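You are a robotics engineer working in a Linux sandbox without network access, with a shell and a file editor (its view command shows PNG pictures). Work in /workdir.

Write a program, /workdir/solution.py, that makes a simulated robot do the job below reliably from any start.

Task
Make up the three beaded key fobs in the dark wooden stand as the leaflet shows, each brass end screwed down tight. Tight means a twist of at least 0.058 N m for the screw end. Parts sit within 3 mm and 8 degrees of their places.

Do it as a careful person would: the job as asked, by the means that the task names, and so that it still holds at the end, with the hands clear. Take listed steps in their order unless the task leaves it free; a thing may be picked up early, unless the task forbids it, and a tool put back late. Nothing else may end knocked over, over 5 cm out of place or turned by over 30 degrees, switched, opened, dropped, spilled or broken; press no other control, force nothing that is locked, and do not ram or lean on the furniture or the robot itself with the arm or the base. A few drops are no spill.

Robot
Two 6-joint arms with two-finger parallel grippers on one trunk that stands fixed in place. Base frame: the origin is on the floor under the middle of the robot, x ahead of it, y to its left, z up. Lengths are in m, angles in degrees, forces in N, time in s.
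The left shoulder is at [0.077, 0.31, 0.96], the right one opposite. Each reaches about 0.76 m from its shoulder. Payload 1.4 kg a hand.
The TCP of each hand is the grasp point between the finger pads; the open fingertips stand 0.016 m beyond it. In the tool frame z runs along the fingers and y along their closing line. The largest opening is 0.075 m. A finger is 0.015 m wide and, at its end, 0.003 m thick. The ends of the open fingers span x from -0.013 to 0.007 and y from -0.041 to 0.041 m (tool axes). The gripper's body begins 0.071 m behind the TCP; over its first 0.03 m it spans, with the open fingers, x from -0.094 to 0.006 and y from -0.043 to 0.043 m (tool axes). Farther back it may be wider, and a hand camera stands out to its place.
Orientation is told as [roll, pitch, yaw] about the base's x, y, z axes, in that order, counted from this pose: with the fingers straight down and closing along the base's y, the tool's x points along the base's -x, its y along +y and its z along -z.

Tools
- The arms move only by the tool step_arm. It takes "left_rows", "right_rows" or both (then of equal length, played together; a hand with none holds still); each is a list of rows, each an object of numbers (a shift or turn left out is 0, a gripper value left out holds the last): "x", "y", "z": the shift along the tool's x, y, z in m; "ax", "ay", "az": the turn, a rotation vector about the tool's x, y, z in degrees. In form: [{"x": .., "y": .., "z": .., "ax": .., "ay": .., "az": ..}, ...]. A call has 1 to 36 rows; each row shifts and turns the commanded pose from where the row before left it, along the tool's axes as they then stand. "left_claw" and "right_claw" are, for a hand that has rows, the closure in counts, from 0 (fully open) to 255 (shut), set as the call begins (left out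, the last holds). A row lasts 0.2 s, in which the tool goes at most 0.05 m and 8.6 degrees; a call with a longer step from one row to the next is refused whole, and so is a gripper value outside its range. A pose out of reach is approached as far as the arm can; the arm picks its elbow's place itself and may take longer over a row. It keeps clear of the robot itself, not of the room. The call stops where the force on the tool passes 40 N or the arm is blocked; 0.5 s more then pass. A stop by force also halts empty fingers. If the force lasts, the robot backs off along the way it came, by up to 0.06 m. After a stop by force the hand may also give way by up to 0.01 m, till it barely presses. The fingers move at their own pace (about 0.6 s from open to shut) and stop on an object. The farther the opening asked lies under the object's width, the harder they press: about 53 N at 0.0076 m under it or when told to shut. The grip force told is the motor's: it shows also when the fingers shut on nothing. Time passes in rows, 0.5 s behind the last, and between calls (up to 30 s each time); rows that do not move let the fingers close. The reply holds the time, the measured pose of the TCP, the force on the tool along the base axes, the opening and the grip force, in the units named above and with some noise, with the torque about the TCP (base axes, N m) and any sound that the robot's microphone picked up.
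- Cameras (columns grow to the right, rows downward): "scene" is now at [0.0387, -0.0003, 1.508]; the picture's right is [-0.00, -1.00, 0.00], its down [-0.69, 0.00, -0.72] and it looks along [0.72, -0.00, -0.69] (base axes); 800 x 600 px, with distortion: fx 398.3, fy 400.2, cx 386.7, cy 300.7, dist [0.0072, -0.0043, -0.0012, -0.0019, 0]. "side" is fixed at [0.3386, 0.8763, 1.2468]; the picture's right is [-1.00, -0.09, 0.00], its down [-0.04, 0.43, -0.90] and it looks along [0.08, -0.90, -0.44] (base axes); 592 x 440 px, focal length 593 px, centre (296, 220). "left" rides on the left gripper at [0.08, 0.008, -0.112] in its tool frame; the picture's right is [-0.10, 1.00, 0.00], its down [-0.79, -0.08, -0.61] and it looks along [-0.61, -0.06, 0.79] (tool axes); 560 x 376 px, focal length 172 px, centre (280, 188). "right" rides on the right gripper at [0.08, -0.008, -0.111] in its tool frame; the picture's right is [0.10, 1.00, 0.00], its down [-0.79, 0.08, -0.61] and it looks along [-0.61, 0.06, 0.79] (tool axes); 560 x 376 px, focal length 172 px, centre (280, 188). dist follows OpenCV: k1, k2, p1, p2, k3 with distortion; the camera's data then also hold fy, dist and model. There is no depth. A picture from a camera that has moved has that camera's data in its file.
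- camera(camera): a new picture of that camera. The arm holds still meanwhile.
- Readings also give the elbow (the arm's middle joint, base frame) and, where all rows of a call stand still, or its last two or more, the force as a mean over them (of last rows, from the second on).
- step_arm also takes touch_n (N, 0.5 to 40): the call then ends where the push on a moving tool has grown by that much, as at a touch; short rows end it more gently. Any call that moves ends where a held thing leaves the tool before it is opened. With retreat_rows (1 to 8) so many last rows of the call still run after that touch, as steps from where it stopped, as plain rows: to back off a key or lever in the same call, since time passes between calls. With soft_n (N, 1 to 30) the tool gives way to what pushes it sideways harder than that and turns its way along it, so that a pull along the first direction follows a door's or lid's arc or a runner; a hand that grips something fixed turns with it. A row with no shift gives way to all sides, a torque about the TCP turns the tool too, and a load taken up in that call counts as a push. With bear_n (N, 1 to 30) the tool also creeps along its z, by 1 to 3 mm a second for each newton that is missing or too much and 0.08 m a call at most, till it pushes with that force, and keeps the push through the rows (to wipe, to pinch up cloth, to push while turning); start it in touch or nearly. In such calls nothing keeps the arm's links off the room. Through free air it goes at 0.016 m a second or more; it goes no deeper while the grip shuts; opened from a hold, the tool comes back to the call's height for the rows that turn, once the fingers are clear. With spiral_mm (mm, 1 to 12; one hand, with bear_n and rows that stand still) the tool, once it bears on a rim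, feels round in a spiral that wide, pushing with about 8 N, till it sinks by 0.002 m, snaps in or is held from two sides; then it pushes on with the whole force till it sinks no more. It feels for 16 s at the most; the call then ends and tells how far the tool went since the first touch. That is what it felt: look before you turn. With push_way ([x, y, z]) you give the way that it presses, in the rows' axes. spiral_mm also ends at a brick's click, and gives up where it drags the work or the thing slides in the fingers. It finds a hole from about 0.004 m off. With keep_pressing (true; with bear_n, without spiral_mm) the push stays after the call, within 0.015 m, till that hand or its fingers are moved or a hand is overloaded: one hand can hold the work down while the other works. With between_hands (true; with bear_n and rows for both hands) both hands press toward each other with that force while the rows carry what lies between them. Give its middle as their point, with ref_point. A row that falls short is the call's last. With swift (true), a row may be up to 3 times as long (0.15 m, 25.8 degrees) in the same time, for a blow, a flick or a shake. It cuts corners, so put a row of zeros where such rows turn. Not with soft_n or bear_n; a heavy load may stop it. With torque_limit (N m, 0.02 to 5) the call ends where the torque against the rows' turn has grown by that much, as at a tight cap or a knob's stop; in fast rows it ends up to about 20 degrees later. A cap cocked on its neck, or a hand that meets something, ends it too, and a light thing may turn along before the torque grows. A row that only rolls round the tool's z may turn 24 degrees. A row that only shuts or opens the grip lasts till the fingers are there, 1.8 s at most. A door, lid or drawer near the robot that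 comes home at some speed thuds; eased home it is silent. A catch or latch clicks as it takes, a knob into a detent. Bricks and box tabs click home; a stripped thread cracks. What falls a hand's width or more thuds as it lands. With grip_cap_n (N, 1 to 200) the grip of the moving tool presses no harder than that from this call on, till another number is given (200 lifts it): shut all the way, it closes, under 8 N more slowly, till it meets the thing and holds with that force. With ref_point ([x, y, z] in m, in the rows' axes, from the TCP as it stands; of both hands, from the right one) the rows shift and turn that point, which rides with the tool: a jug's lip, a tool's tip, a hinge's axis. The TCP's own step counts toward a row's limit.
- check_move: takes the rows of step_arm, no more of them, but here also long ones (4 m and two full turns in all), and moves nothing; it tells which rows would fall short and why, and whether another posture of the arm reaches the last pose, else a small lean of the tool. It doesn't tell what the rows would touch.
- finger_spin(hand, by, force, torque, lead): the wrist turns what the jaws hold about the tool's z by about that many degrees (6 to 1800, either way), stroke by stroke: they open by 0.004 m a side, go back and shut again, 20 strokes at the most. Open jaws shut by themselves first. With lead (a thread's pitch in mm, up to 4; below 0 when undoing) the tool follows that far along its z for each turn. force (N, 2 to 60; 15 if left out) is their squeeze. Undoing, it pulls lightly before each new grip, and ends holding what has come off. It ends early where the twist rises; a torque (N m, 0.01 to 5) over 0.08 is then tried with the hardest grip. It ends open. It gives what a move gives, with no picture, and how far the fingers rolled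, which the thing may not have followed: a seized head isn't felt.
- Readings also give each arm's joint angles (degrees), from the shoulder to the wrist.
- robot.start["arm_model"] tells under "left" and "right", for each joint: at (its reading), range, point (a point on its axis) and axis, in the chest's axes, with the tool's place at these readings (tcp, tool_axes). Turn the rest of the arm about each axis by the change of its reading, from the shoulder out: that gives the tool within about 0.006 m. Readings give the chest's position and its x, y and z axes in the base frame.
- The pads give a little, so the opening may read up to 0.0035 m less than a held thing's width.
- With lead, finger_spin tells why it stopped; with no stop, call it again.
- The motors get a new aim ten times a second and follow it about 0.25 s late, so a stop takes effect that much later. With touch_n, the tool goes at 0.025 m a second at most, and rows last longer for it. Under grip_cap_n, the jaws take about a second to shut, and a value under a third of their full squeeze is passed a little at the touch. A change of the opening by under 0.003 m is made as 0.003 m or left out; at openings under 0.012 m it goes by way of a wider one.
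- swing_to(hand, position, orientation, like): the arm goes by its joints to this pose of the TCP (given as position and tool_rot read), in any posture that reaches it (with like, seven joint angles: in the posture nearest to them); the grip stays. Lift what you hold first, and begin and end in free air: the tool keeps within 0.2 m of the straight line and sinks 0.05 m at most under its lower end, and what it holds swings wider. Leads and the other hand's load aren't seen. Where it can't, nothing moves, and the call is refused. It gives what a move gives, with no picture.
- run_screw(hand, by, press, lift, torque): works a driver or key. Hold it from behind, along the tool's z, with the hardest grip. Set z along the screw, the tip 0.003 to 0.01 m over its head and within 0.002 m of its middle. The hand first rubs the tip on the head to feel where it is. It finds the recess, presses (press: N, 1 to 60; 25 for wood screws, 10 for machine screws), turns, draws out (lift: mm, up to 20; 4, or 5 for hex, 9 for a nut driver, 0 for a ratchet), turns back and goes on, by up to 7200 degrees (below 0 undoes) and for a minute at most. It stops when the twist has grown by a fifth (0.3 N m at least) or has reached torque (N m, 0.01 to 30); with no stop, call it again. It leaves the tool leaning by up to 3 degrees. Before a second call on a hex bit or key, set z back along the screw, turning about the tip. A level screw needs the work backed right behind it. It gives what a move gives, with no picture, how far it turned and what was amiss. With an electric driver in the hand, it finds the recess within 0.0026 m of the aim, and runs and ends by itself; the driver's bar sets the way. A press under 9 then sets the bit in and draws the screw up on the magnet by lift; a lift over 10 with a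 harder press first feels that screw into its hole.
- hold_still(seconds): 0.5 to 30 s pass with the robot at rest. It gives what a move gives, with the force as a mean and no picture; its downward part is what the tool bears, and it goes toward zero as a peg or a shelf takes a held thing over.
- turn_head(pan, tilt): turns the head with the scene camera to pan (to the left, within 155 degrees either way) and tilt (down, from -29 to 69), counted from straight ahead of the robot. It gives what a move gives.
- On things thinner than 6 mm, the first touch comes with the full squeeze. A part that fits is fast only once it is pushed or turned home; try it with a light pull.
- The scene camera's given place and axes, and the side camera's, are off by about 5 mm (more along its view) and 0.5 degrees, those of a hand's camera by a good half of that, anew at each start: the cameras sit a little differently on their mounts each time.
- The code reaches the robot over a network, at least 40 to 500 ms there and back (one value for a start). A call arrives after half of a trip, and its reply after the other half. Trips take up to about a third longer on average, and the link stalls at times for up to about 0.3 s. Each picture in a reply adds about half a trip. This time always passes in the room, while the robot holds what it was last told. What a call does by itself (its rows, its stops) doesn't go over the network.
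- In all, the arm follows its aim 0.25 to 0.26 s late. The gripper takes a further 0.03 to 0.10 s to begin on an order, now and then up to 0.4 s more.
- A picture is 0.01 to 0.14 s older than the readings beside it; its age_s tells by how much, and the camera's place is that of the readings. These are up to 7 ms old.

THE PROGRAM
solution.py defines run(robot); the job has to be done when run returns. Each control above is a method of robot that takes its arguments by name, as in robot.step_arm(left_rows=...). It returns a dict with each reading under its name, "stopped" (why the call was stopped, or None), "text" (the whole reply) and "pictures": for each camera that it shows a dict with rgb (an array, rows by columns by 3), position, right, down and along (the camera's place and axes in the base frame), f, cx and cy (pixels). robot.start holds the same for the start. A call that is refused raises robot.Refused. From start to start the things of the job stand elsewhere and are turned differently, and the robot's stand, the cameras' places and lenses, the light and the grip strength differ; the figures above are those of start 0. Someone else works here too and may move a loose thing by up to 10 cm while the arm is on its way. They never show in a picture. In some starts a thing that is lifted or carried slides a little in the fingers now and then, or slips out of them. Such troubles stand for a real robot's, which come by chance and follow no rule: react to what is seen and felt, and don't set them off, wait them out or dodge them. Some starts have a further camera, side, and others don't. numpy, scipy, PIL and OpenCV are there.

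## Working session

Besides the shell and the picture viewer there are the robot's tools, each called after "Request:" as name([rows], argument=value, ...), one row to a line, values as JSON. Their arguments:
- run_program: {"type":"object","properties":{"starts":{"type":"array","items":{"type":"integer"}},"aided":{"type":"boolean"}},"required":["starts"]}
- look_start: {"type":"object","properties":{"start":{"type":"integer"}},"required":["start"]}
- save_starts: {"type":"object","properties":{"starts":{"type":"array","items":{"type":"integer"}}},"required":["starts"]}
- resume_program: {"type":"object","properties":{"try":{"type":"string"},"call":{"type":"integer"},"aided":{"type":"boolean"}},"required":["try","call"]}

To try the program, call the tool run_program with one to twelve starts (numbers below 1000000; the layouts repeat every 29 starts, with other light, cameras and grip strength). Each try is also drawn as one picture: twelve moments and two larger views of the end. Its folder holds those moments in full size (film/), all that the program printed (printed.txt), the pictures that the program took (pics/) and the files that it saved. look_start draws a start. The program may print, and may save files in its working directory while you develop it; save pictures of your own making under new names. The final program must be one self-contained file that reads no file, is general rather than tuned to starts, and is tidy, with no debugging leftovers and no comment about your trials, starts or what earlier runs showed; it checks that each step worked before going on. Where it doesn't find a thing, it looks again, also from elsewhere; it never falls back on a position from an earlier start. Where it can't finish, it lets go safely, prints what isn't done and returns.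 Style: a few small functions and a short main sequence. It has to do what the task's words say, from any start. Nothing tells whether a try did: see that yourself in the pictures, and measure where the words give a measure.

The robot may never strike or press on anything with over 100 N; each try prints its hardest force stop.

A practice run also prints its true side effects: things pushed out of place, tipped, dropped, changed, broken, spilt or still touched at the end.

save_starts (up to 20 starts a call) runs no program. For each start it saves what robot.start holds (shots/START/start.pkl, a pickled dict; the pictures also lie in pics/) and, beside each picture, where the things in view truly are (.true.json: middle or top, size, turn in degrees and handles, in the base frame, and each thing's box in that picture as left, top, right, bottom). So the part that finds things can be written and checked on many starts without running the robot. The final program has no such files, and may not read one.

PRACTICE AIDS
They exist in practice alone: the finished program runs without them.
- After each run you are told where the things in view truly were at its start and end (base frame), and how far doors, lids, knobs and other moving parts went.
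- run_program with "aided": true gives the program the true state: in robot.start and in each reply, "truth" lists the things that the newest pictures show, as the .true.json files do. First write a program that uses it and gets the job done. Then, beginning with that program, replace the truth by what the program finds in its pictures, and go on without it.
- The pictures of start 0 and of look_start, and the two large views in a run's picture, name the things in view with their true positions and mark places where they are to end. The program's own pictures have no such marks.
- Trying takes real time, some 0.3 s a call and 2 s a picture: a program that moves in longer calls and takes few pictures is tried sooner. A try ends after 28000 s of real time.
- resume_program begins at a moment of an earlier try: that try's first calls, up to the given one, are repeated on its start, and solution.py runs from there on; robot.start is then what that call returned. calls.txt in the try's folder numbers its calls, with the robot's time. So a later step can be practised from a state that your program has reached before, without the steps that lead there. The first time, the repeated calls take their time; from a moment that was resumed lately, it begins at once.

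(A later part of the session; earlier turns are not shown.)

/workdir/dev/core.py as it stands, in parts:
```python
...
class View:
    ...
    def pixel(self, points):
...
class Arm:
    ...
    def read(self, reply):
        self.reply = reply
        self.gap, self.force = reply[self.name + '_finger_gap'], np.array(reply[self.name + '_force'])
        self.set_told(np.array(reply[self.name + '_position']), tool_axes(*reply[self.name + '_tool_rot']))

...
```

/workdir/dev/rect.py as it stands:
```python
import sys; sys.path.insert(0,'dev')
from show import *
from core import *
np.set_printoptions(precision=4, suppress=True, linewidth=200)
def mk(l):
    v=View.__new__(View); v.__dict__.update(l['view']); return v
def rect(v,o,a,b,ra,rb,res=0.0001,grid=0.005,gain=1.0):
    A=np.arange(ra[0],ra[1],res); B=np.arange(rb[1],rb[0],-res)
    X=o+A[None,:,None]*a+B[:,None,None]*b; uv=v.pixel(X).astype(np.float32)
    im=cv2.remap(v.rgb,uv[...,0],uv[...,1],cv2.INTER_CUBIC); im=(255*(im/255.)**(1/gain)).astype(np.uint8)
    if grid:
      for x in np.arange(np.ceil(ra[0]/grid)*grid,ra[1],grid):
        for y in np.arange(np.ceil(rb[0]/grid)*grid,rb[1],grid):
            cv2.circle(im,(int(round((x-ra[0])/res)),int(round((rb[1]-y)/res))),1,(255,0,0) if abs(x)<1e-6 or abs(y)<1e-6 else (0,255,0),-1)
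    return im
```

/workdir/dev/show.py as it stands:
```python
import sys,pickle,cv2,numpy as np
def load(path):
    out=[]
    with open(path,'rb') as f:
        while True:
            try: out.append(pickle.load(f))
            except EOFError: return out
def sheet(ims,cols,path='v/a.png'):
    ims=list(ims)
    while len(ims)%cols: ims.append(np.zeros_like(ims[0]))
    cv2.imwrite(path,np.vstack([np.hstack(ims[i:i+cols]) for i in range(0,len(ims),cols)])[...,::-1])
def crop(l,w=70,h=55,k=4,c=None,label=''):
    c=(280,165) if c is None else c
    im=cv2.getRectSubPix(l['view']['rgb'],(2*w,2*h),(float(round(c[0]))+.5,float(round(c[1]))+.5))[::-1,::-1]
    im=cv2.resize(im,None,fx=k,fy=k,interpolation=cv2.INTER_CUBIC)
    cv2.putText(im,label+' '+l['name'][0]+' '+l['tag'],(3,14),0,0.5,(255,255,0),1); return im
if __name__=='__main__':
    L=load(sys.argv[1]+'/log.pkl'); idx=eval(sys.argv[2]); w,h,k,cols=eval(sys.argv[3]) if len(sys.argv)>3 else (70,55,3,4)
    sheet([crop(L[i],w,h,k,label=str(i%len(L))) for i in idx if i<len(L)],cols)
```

```bash
cd /workdir; cat runs/013_start0/notes.txt | cut -c1-230 | sed 's/, (\[0.47.*//'; python3 dev/show.py runs/013_start0 "[2,3,4,5,6,7,8,9,11,14,17,20]" "(55,45,4,4)"
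```

```text
unload left t 121.1 p [0.6    0.0851 0.8148] f [-2.6  0.5 -0.2] tq [0.03, 0.0, 0.04] gap 0.0029 grip 28.6 
look left left share 0.83 [ 0.09  0.17  0.05  0.26 -0.2   0.18]
   truth [([0.6, 0.084, 0.793], -90.0, 0)
look left above share 0.66 [-0.05  0.16 -0.27  1.05  0.85  0.31]
   truth [([0.558, 0.319, 0.749], 65.0, 0), ([0.513, 0.336, 0.749], 65.0, 0)]
look left above share 0.55 [-0.17 -0.17  0.1  -0.49  0.07 -0.14]
   truth [([0.558, 0.319, 0.749], 65.0, 0), ([0.513, 0.336, 0.749], 65.0, 0)]
[[-1.9 -2.   0.7 -0.4 -0.2 -0.6  0.1  2.2  0.8 -0.1]
 [ 1.5 -0.  -0.4 -0.1 -0.3 -0.   0.6  0.8  0.4 -0.4]
 [14.7 12.6 11.1  8.6  5.7  3.8  1.6  1.7  0.1 -1.6]
 [ 2.2  0.8 -0.7  0.9  1.8  1.8  0.6 -0.1  1.   2.8]]
at left t 139.3 p [0.508  0.3352 0.7593] f [-5.5 -1.1  2.8] tq [-0.01, -0.03, -0.01] gap 0.0378 grip 0.0 
look left at share 0.66 [-0.11 -0.14 -0.1   0.09 -0.07 -0.16]
   truth [([0.558, 0.319, 0.749], 65.0, 0), ([0.513, 0.336, 0.749], 65.0, 0)]
closed left t 142.7 p [0.5091 0.3344 0.7595] f [ 1.3 -1.1 -0.2] tq [0.04, 0.0, 0.0] gap 0.0196 grip 15.7 
look left closed share 0.65 [ 0.01 -0.04 -0.05 -0.11  0.22 -0.4 ]
   truth [([0.558, 0.319, 0.749], 65.0, 0), ([0.514, 0.334, 0.749], 64.0, 0)]
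held [0.0029 0.     0.0105]
lifted left t 145.2 p [0.5066 0.3344 0.8713] f [-0.4  0.2 -0.9] tq [-0.02, 0.01, 0.0] gap 0.0196 grip 15.9 
look left lifted share 0.68 [-0.03  0.08 -0.23  0.57 -0.12  0.  ]
   truth [([0.558, 0.319, 0.749], 65.0, 0), ([0.511, 0.334, 0.861], 64.0, 1)]
[0.5106 0.334  0.8609]
look left over share 0.83 [ 0.07  0.08 -0.01 -0.14 -0.88  0.42]
   truth [([0.558, 0.319, 0.749], 65.0, 0), ([0.602, 0.084, 0.876], 35.0, 1)]
[0.6015 0.0846 0.8761]
STORED bead t 150.3
===== 0 0
look left over share 0.82 [ 0.15  0.12 -0.01  0.09 -0.95  0.38]
[[-0.6 -0.7 -0.8 -0.8 -0.3  0.3  0.6  1.   0.8 -0.8 -0.5 -1.3  0.5 -0.8 -1.9]
 [ 0.1 -0.1  0.1 -0.9  0.1  0.2 -0.5  0.7  0.1  1.2  1.1  1.   0.1  0.5  0.8]
 [21.3 18.4 17.2 16.6 12.2 10.9 11.1  7.5  7.7  2.2  2.3  0.4  2.8  0.4 -2.5]
 [ 0.7  0.2  1.3 -0.8  0.  -0.1 -0.2 -0.4 -2.4  1.   0.9 -0.4  1.6 -1.  -1.3]]
down True left t 167.6 p [0.5948 0.087  0.8448] f [-3.5  1.5 -1.3] tq [-0.02, -0.05, 0.01] gap 0.0196 grip 15.9 
look left down share 0.81 [ 0.07  0.02  0.06 -0.03 -0.1  -0.25]
   truth [([0.558, 0.319, 0.749], 65.0, 0), ([0.6, 0.085, 0.834], 35.0, 0)]
([0.6, 0.085, 0.793], -90.0, 0) [0.5991 0.0857 0.8346]
look right obs share 0.69 [ 0.04 -0.13 -0.09 -0.29 -0.19 -0.26]
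up left t 171.5 p [0.5951 0.0875 0.8604] f [ 1.1 -1.  -0.9] tq [-0.01, -0.01, 0.0] gap 0.0196 grip 15.2 
===== 1.2 0
look left over share 0.82 [ 0.1   0.16  0.04  0.44 -0.24  0.26]
[[-0.4 -0.9  1.  -0.9  0.9  1.   0.6 -0.8 -0.3  0.7  0.4 -1.3 -0.7  0.5  0.   0.1  0.9]
 [ 0.6  0.4 -0.5 -0.1  0.1 -0.1  0.1  0.1  0.2  0.3  0.2  0.   0.3  0.  -0.   0.2  0.5]
 [19.1 16.8 19.3 17.9 17.9 15.7 14.6 10.7  8.   9.7  9.3  3.5  1.8  1.8  2.5  1.8 -1. ]
 [ 0.1  0.6  0.  -0.9 -0.5  0.4  0.4 -1.3 -0.2 -0.8  0.6  0.4 -1.   0.5  0.4  1.2  0.2]]
down True left t 191.2 p [0.5988 0.0866 0.8462] f [ 8.2 -3.2  0.2] tq [0.05, 0.09, 0.05] gap 0.0196 grip 16.0 
look left down share 0.81 [ 0.08  0.06  0.16  0.2   0.38 -0.14]
   truth [([0.558, 0.319, 0.749], 65.0, 0), ([0.603, 0.085, 0.835], 35.0, 0)]
([0.601, 0.085, 0.793], -90.0, 2) [0.6027 0.0858 0.8353]
look right obs share 0.69 [ 0.02 -0.08 -0.08 -0.12 -0.26 -0.18]
up left t 195.0 p [0.5983 0.0885 0.8628] f [-1.6 -0.3 -1.7] tq [0.02, -0.02, -0.02] gap 0.0196 grip 16.2 
===== -1.2 0
look left over share 0.82 [0.09 0.14 0.12 0.44 0.36 0.12]
[[-0.2 -0.7 -0.4  0.5  1.1  0.1 -0.2 -0.3  0.2 -0.   0.6  0.3 -0.8 -1.6 -0.7]
 [ 1.3 -0.4 -1.1  0.2  0.2  0.4  0.5  0.1 -0.4  0.   1.   0.1 -0.7  0.  -0.2]
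 [16.8 16.2 16.9 18.  15.8 13.2 12.   8.6  8.9  7.2  6.   6.3  4.   0.7 -0.1]
 [ 0.2  0.7 -0.4  1.1 -0.4  0.2  1.6  0.3 -1.1  0.3  0.2  0.4  0.6 -1.8  0.4]]
down True left t 211.0 p [0.5948 0.0859 0.8471] f [ 7.1 -1.6  0.4] tq [-0.02, 0.08, -0.01] gap 0.0196 grip 16.2 
look left down share 0.81 [ 0.04  0.04  0.08  0.56  0.25 -0.46]
   truth [([0.558, 0.319, 0.749], 65.0, 0), ([0.599, 0.084, 0.835], 35.0, 1)]
([0.6, 0.084, 0.793], -90.0, 0) [0.5984 0.0843 0.8356]
look right obs share 0.70 [ 0.02 -0.09 -0.09 -0.16 -0.32 -0.16]
up left t 214.7 p [0.5929 0.0873 0.8613] f [-5.2  1.5 -0.6] tq [-0.02, -0.06, -0.01] gap 0.0196 grip 16.4 
===== 0 1.2
look left over share 0.83 [ 0.11  0.16  0.03  0.1  -0.6   0.5 ]
[[ 0.9  1.4 -0.6  0.1 -0.5 -1.1 -0.2  0.3  1.7 -0.9 -0.6  2.5 -0.3 -1.1 -1.5 -1.3 -2.1]
 [ 1.1  0.3  0.2 -0.1 -0.2 -0.5 -0.6  0.4  0.4  0.8  0.1 -0.6 -0.4  0.5  0.1  0.5  0.7]
 [23.1 23.2 19.1 18.5 16.7 15.3 13.7 13.1 12.5  7.4  8.6  7.1  7.6  4.7  3.2  2.  -0.5]
 [-1.   1.2  0.5  0.1  0.6 -0.7 -0.4 -1.3 -0.5 -0.2 -0.5  0.6 -0.9  0.7 -0.1  0.2  1.3]]
down True left t 235.3 p [0.5946 0.088  0.8467] f [ 2.1 -1.1  1.3] tq [0.01, 0.04, -0.01] gap 0.0196 grip 16.4 
look left down share 0.81 [ 0.03  0.02  0.06  0.16 -0.   -0.17]
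   truth [([0.558, 0.319, 0.749], 65.0, 0), ([0.6, 0.086, 0.836], 35.0, 0)]
([0.6, 0.085, 0.793], -90.0, 1) [0.5989 0.0866 0.8364]
look right obs share 0.69 [-0.   -0.06 -0.09 -0.06 -0.33 -0.13]
up left t 239.6 p [0.5954 0.0885 0.8622] f [-1.3  0.3 -0.8] tq [-0.01, -0.05, 0.03] gap 0.0196 grip 15.9 
===== 0 -1.2
look left over share 0.83 [ 0.08  0.17  0.1   0.43 -0.05  0.07]
[[-0.7  0.6  0.2 -0.3  0.4 -0.6  1.1  0.6 -0.3 -0.5  0.2 -0.4  0.4  0.4 -1.3]
 [-0.1  0.2 -0.4 -0.2  0.6 -0.2  0.4  0.1  0.6  0.3  0.2  0.1  0.1  1.   1.6]
 [20.5 22.2 19.8 17.5 16.  14.9 14.8 11.2  8.5  8.5  8.2  5.2  4.7  1.6 -2.4]
 [ 0.7  0.5  0.5 -1.2 -0.3  0.4  0.4 -0.2 -1.2  0.4  1.1  0.   0.3  0.  -0.4]]
down True left t 257.2 p [0.5954 0.0865 0.8448] f [-7.5  2.3 -0.4] tq [-0.01, -0.05, 0.0] gap 0.0196 grip 16.0 
look left down share 0.81 [ 0.02  0.04  0.05 -0.1  -0.14 -0.2 ]
   truth [([0.558, 0.319, 0.749], 65.0, 0), ([0.6, 0.083, 0.835], 35.0, 1)]
([0.6, 0.084, 0.793], -90.0, 0) [0.5991 0.0837 0.8355]
look right obs share 0.69 [ 0.   -0.05 -0.09 -0.06 -0.39 -0.13]
up left t 261.4 p [0.5965 0.0858 0.8647] f [ 1.9 -1.2 -0.4] tq [0.01, -0.02, 0.01] gap 0.0196 grip 15.9 
===== 2.2 0
look left over share 0.83 [ 0.06  0.1   0.01  0.29 -0.29  0.49]
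[[-0.6 -0.5  0.3  0.3  0.4 -1.8  0.4  0.6 -0.  -0.8  2.1  1.7  1.1  1.   1.2  1.6  0.5  1.2 -0.4  0.7  2.1]
 [ 0.2 -0.   0.3  0.3  0.2  1.3  0.2  0.3  0.3 -0.7 -0.7  0.1  0.  -0.2 -0.4 -0.7 -0.3  0.2  0.4 -0.5 -0.5]
 [19.1 19.3 16.  17.3 16.5 10.  13.1 12.1 11.   9.4  7.3  6.7  6.7  6.6  6.6  6.4  6.2  6.1  6.3  6.5  6.2]
 [-0.3  0.8  0.1  0.7  0.7 -0.8 -0.3  0.   0.4  0.1  0.3  1.2  0.5  1.2  0.8  1.9  1.4  1.3  0.8  3.5  2.6]]
down False left t 285.2 p [0.601  0.0856 0.8534] f [-0.2 -1.   2.6] tq [0.0, 0.01, 0.01] gap 0.0196 grip 16.4 
look left down share 0.81 [ 0.04 -0.01  0.01  0.2  -0.21  0.42]
   truth [([0.558, 0.319, 0.749], 65.0, 0), ([0.606, 0.083, 0.844], 35.0, 1)]
([0.601, 0.084, 0.793], -90.0, 2) [0.6054 0.0834 0.8436]
look right obs share 0.69 [ 0.   -0.07 -0.09 -0.1  -0.38 -0.33]
up left t 288.1 p [0.5939 0.0885 0.8541] f [-2.1  0.3  0.2] tq [-0.03, -0.02, -0.01] gap 0.0196 grip 16.3 
===== 0 2.2
look left over share 0.83 [ 0.1   0.05 -0.04 -0.04 -0.73  0.1 ]
[[-1.2 -0.3 -0.3  0.8  0.6  0.7  0.6  0.8  2.4 -0.9 -0.4  3. ]
 [ 0.7  0.4  0.2 -0.1  0.  -0.1 -0.2  0.  -1.9 -0.6 -0.1 -1.1]
 [ 9.9  8.1  7.7 10.4  8.8  8.3  7.2  6.1  6.6  6.5  6.5  6.4]
 [-0.2 -0.5 -0.1 -0.2 -0.5 -0.5  0.5  1.2  1.7  1.2  1.3  1.7]]
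down False left t 300.2 p [0.5997 0.0873 0.8537] f [ 5.  -1.9  1.7] tq [0.02, 0.07, 0.0] gap 0.0196 grip 15.8 
look left down share 0.81 [ 0.01 -0.    0.03  0.08 -0.35  0.3 ]
   truth [([0.558, 0.319, 0.749], 65.0, 0), ([0.605, 0.085, 0.844], 35.0, 1)]
([0.601, 0.084, 0.793], -90.0, 2) [0.6042 0.0856 0.8436]
look right obs share 0.70 [ 0.01 -0.06 -0.1  -0.12 -0.44 -0.27]
up left t 303.0 p [0.5942 0.0903 0.8551] f [ 0.2  0.1 -0.4] tq [0.0, -0.06, 0.01] gap 0.0196 grip 16.3 
```

View /workdir/v/a.png

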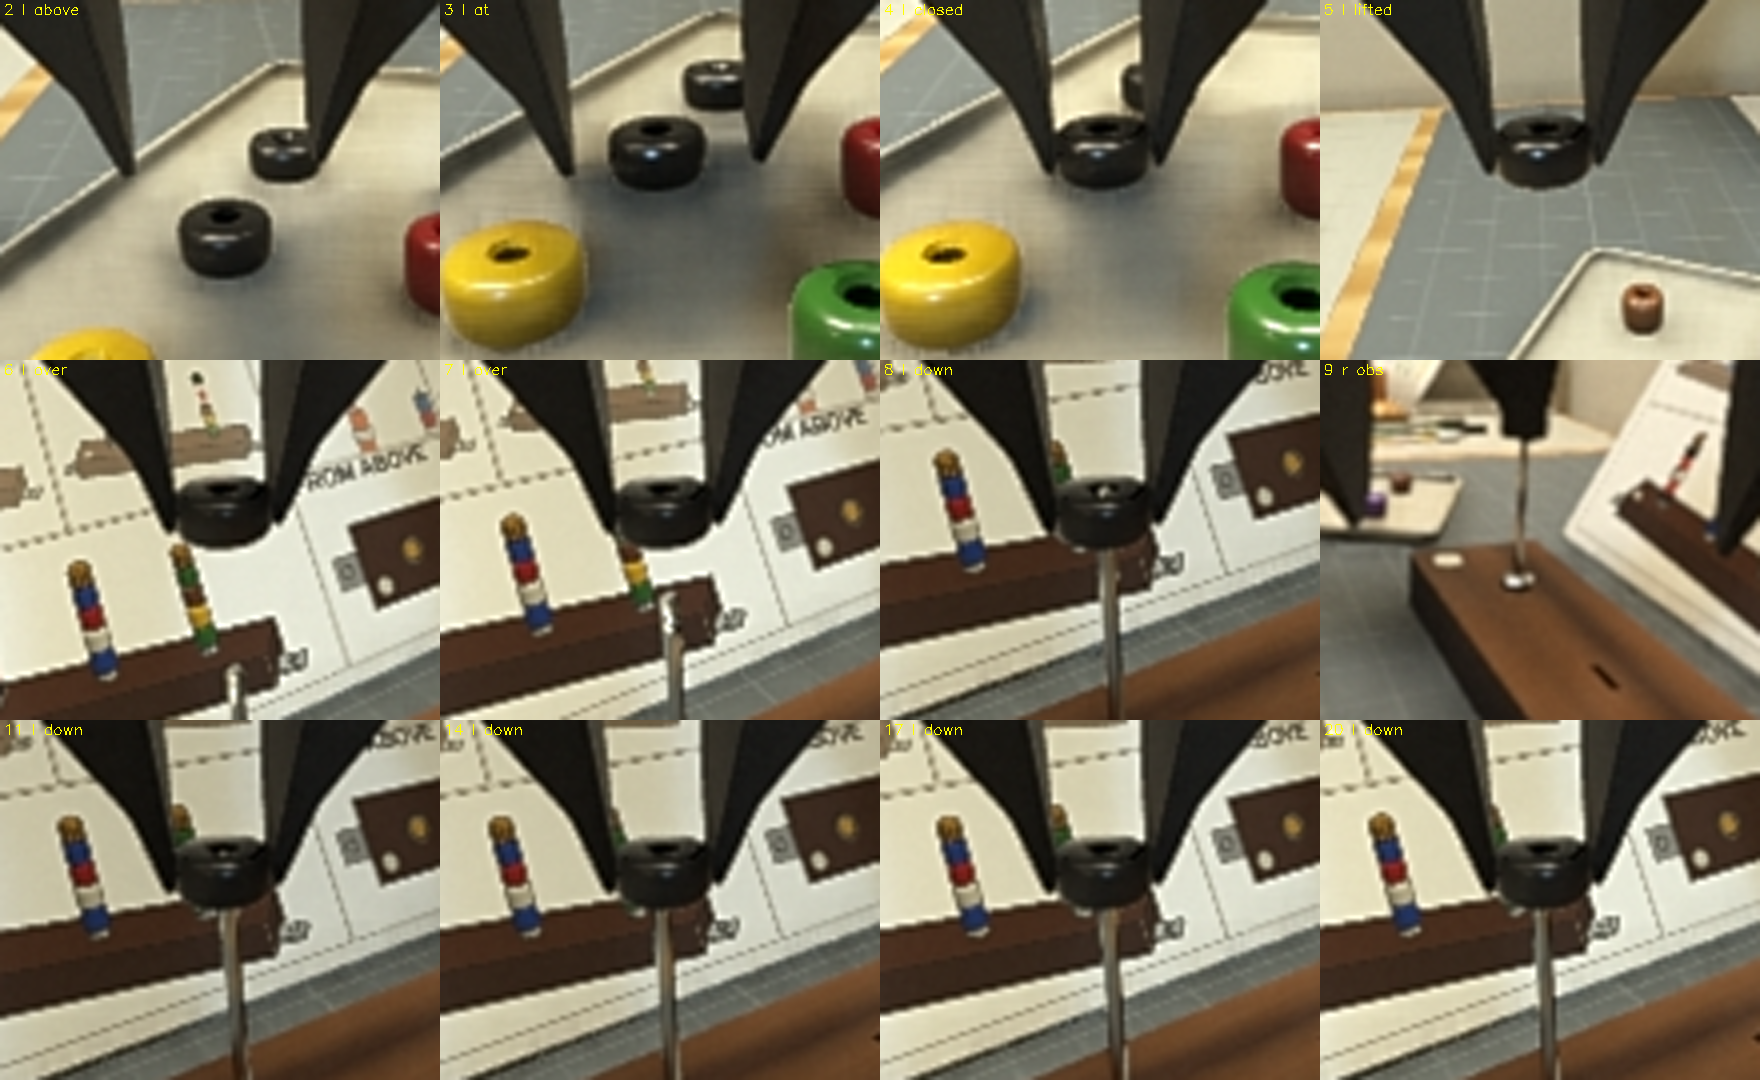

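View /workdir/v/b.png

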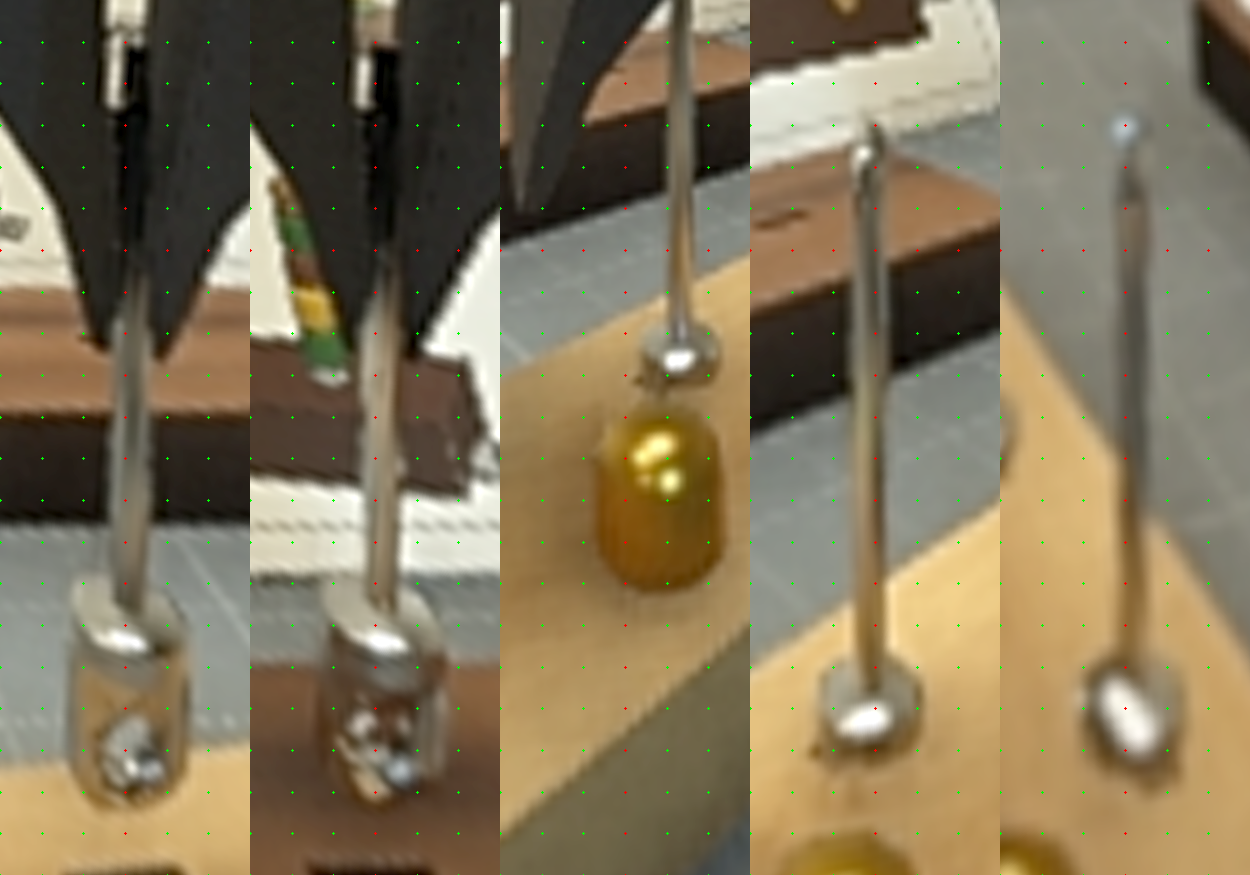

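```bash
cd /workdir; export OMP_NUM_THREADS=1; cat > dev/sil.py <<'EOF'
exec(open('dev/rect.py').read())
from scipy.optimize import minimize
def sample(image, uv):
    flat=np.asarray(uv,np.float32).reshape(-1,2); pad=np.zeros((-(-len(flat)//1024)*1024,2),np.float32); pad[:len(flat)]=flat
    out=cv2.remap(image,pad.reshape(-1,1024,2),None,cv2.INTER_CUBIC,borderMode=cv2.BORDER_REPLICATE)
    return out.reshape((-1,)+image.shape[2:])[:len(flat)].reshape(np.shape(uv)[:-1]+image.shape[2:])
def profile(r,h,top,bot):
    a=np.linspace(0,np.pi/2,5)
    return np.r_[np.c_[r-bot+bot*np.sin(a),bot-bot*np.cos(a)],np.c_[r-top+top*np.cos(a),h-top+top*np.sin(a)]]
def outline(v,foot,prof,n=48):
    a=np.linspace(0,2*np.pi,48,endpoint=False)
    P=np.stack(np.broadcast_arrays(prof[:,:1]*np.cos(a),prof[:,:1]*np.sin(a),prof[:,1:]),-1).reshape(-1,3)+foot
    uv=v.pixel(P); hull=uv[cv2.convexHull(uv.astype(np.float32),returnPoints=False)[:,0]]; hull=np.r_[hull,hull[:1]]
    s=np.r_[0,np.cumsum(np.linalg.norm(np.diff(hull,axis=0),axis=1))]; t=np.linspace(0,s[-1],n,endpoint=False)
    c=np.c_[np.interp(t,s,hull[:,0]),np.interp(t,s,hull[:,1])]; d=np.roll(c,-1,0)-np.roll(c,1,0); nrm=np.c_[d[:,1],-d[:,0]]/np.linalg.norm(d,axis=1)[:,None]
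    return c,nrm
def score(v,foot,prof):
    if not hasattr(v,'img'): v.img=cv2.GaussianBlur(v.rgb.astype(np.float32),(0,0),0.5)
    c,n=outline(v,foot,prof); d=np.linalg.norm(sample(v.img,c+0.8*n)-sample(v.img,c-0.8*n),axis=1)
    return np.sqrt(d).mean()
def visible(v,foot,far=0.26):
    uv=v.pixel(foot); return np.linalg.norm(foot-v.at)<far and 25<uv[0]<535 and 25<uv[1]<160 and (foot-v.at)@v.rot[:,2]>0.05
EOF
cat > v/b.py <<'EOF'
exec(open('dev/sil.py').read())
V=[mk(l) for l in load('runs/008_start0/log.pkl')]
def fit(name,foot,par,views):
    views=[v for v in views if visible(v,np.array(foot))]
    f=lambda x:-np.mean([score(v,x[:3]/1000,profile(*x[3:]/1000)) for v in views])
    x=np.r_[np.array(foot)*1000,par]
    best=min(([dx,dy] for dx in np.arange(-6,6.1,1.5) for dy in np.arange(-6,6.1,1.5)),key=lambda d:f(x+np.r_[d,0,0,0,0,0])); x[:2]+=best
    r=minimize(f,x,method='Nelder-Mead',options=dict(initial_simplex=np.r_[[x],x+np.eye(7)*0.7],maxfev=500,xatol=0.03))
    print(name,len(views),r.x.round(1),r.fun); return r.x,views
ims=[]
for name,foot,par in [('end',[0.4495,0.038,0.762],[7.5,17,5,0.5]),('end',[0.454,-0.013,0.762],[7.5,17,5,0.5]),('end',[0.458,-0.063,0.762],[7.5,17,5,0.5])]:
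    x,views=fit(name,foot,par,V[:22])
    for v in sorted(views,key=lambda v:np.linalg.norm(v.at-x[:3]/1000))[:6]:
        c,n=outline(v,x[:3]/1000,profile(*x[3:]/1000)); m=c.mean(0).round(); im=cv2.resize(cv2.getRectSubPix(v.rgb,(41,41),tuple(m)),None,fx=7,fy=7,interpolation=cv2.INTER_CUBIC)
        for p in c: cv2.circle(im,tuple(((p-m+20.5)*7).astype(int).tolist()),1,(0,255,0),-1)
        ims.append(im[::-1,::-1])
sheet(ims,6)
V+=[mk(l) for l in load('runs/013_start0/log.pkl')][:3]
for name,foot,par in [('red',[0.494,0.294,0.744],[8.5,15,3,3]),('green',[0.445,0.312,0.744],[8.5,15,3,3]),('blue',[0.494,-0.246,0.744],[8.5,15,3,3]),('black',[0.513,0.336,0.744],[10.5,10,3,3]),('white',[0.514,-0.285,0.744],[10.5,10,3,3])]:
    fit(name,foot,par,V)
EOF
time python3 v/b.py
```

```text
end 5 [449.2  35.7 763.    7.8  15.2   5.2   1.7] -8.2086181640625
end 8 [453.8 -14.1 762.9   7.8  15.9   5.7   1.8] -8.170730590820312
end 6 [458.2 -64.1 762.7   7.8  15.5   5.    2.1] -8.350470542907715
red 3 [494.1 293.7 744.6   8.   15.6   3.1   3.2] -10.377274513244629
green 2 [445.2 311.9 744.7   8.1  15.5   3.1   3.7] -9.65162467956543
blue 1 [ 494.7 -246.   743.9    7.6   16.4    3.6    3.4] -6.436824798583984
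black 2 [514.7 335.9 743.   10.1  11.    2.2   3.6] -12.802017211914062
white 0 [ 508.  -291.   744.    10.5   10.     3.     3. ] nan
numpy/_core/fromnumeric.py:3860: RuntimeWarning: Mean of empty slice.
  return _methods._mean(a, axis=axis, dtype=dtype,
numpy/_core/_methods.py:144: RuntimeWarning: invalid value encountered in scalar divide
  ret = ret.dtype.type(ret / rcount)

real	0m2.412s
user	0m2.263s
sys	0m0.088s
```

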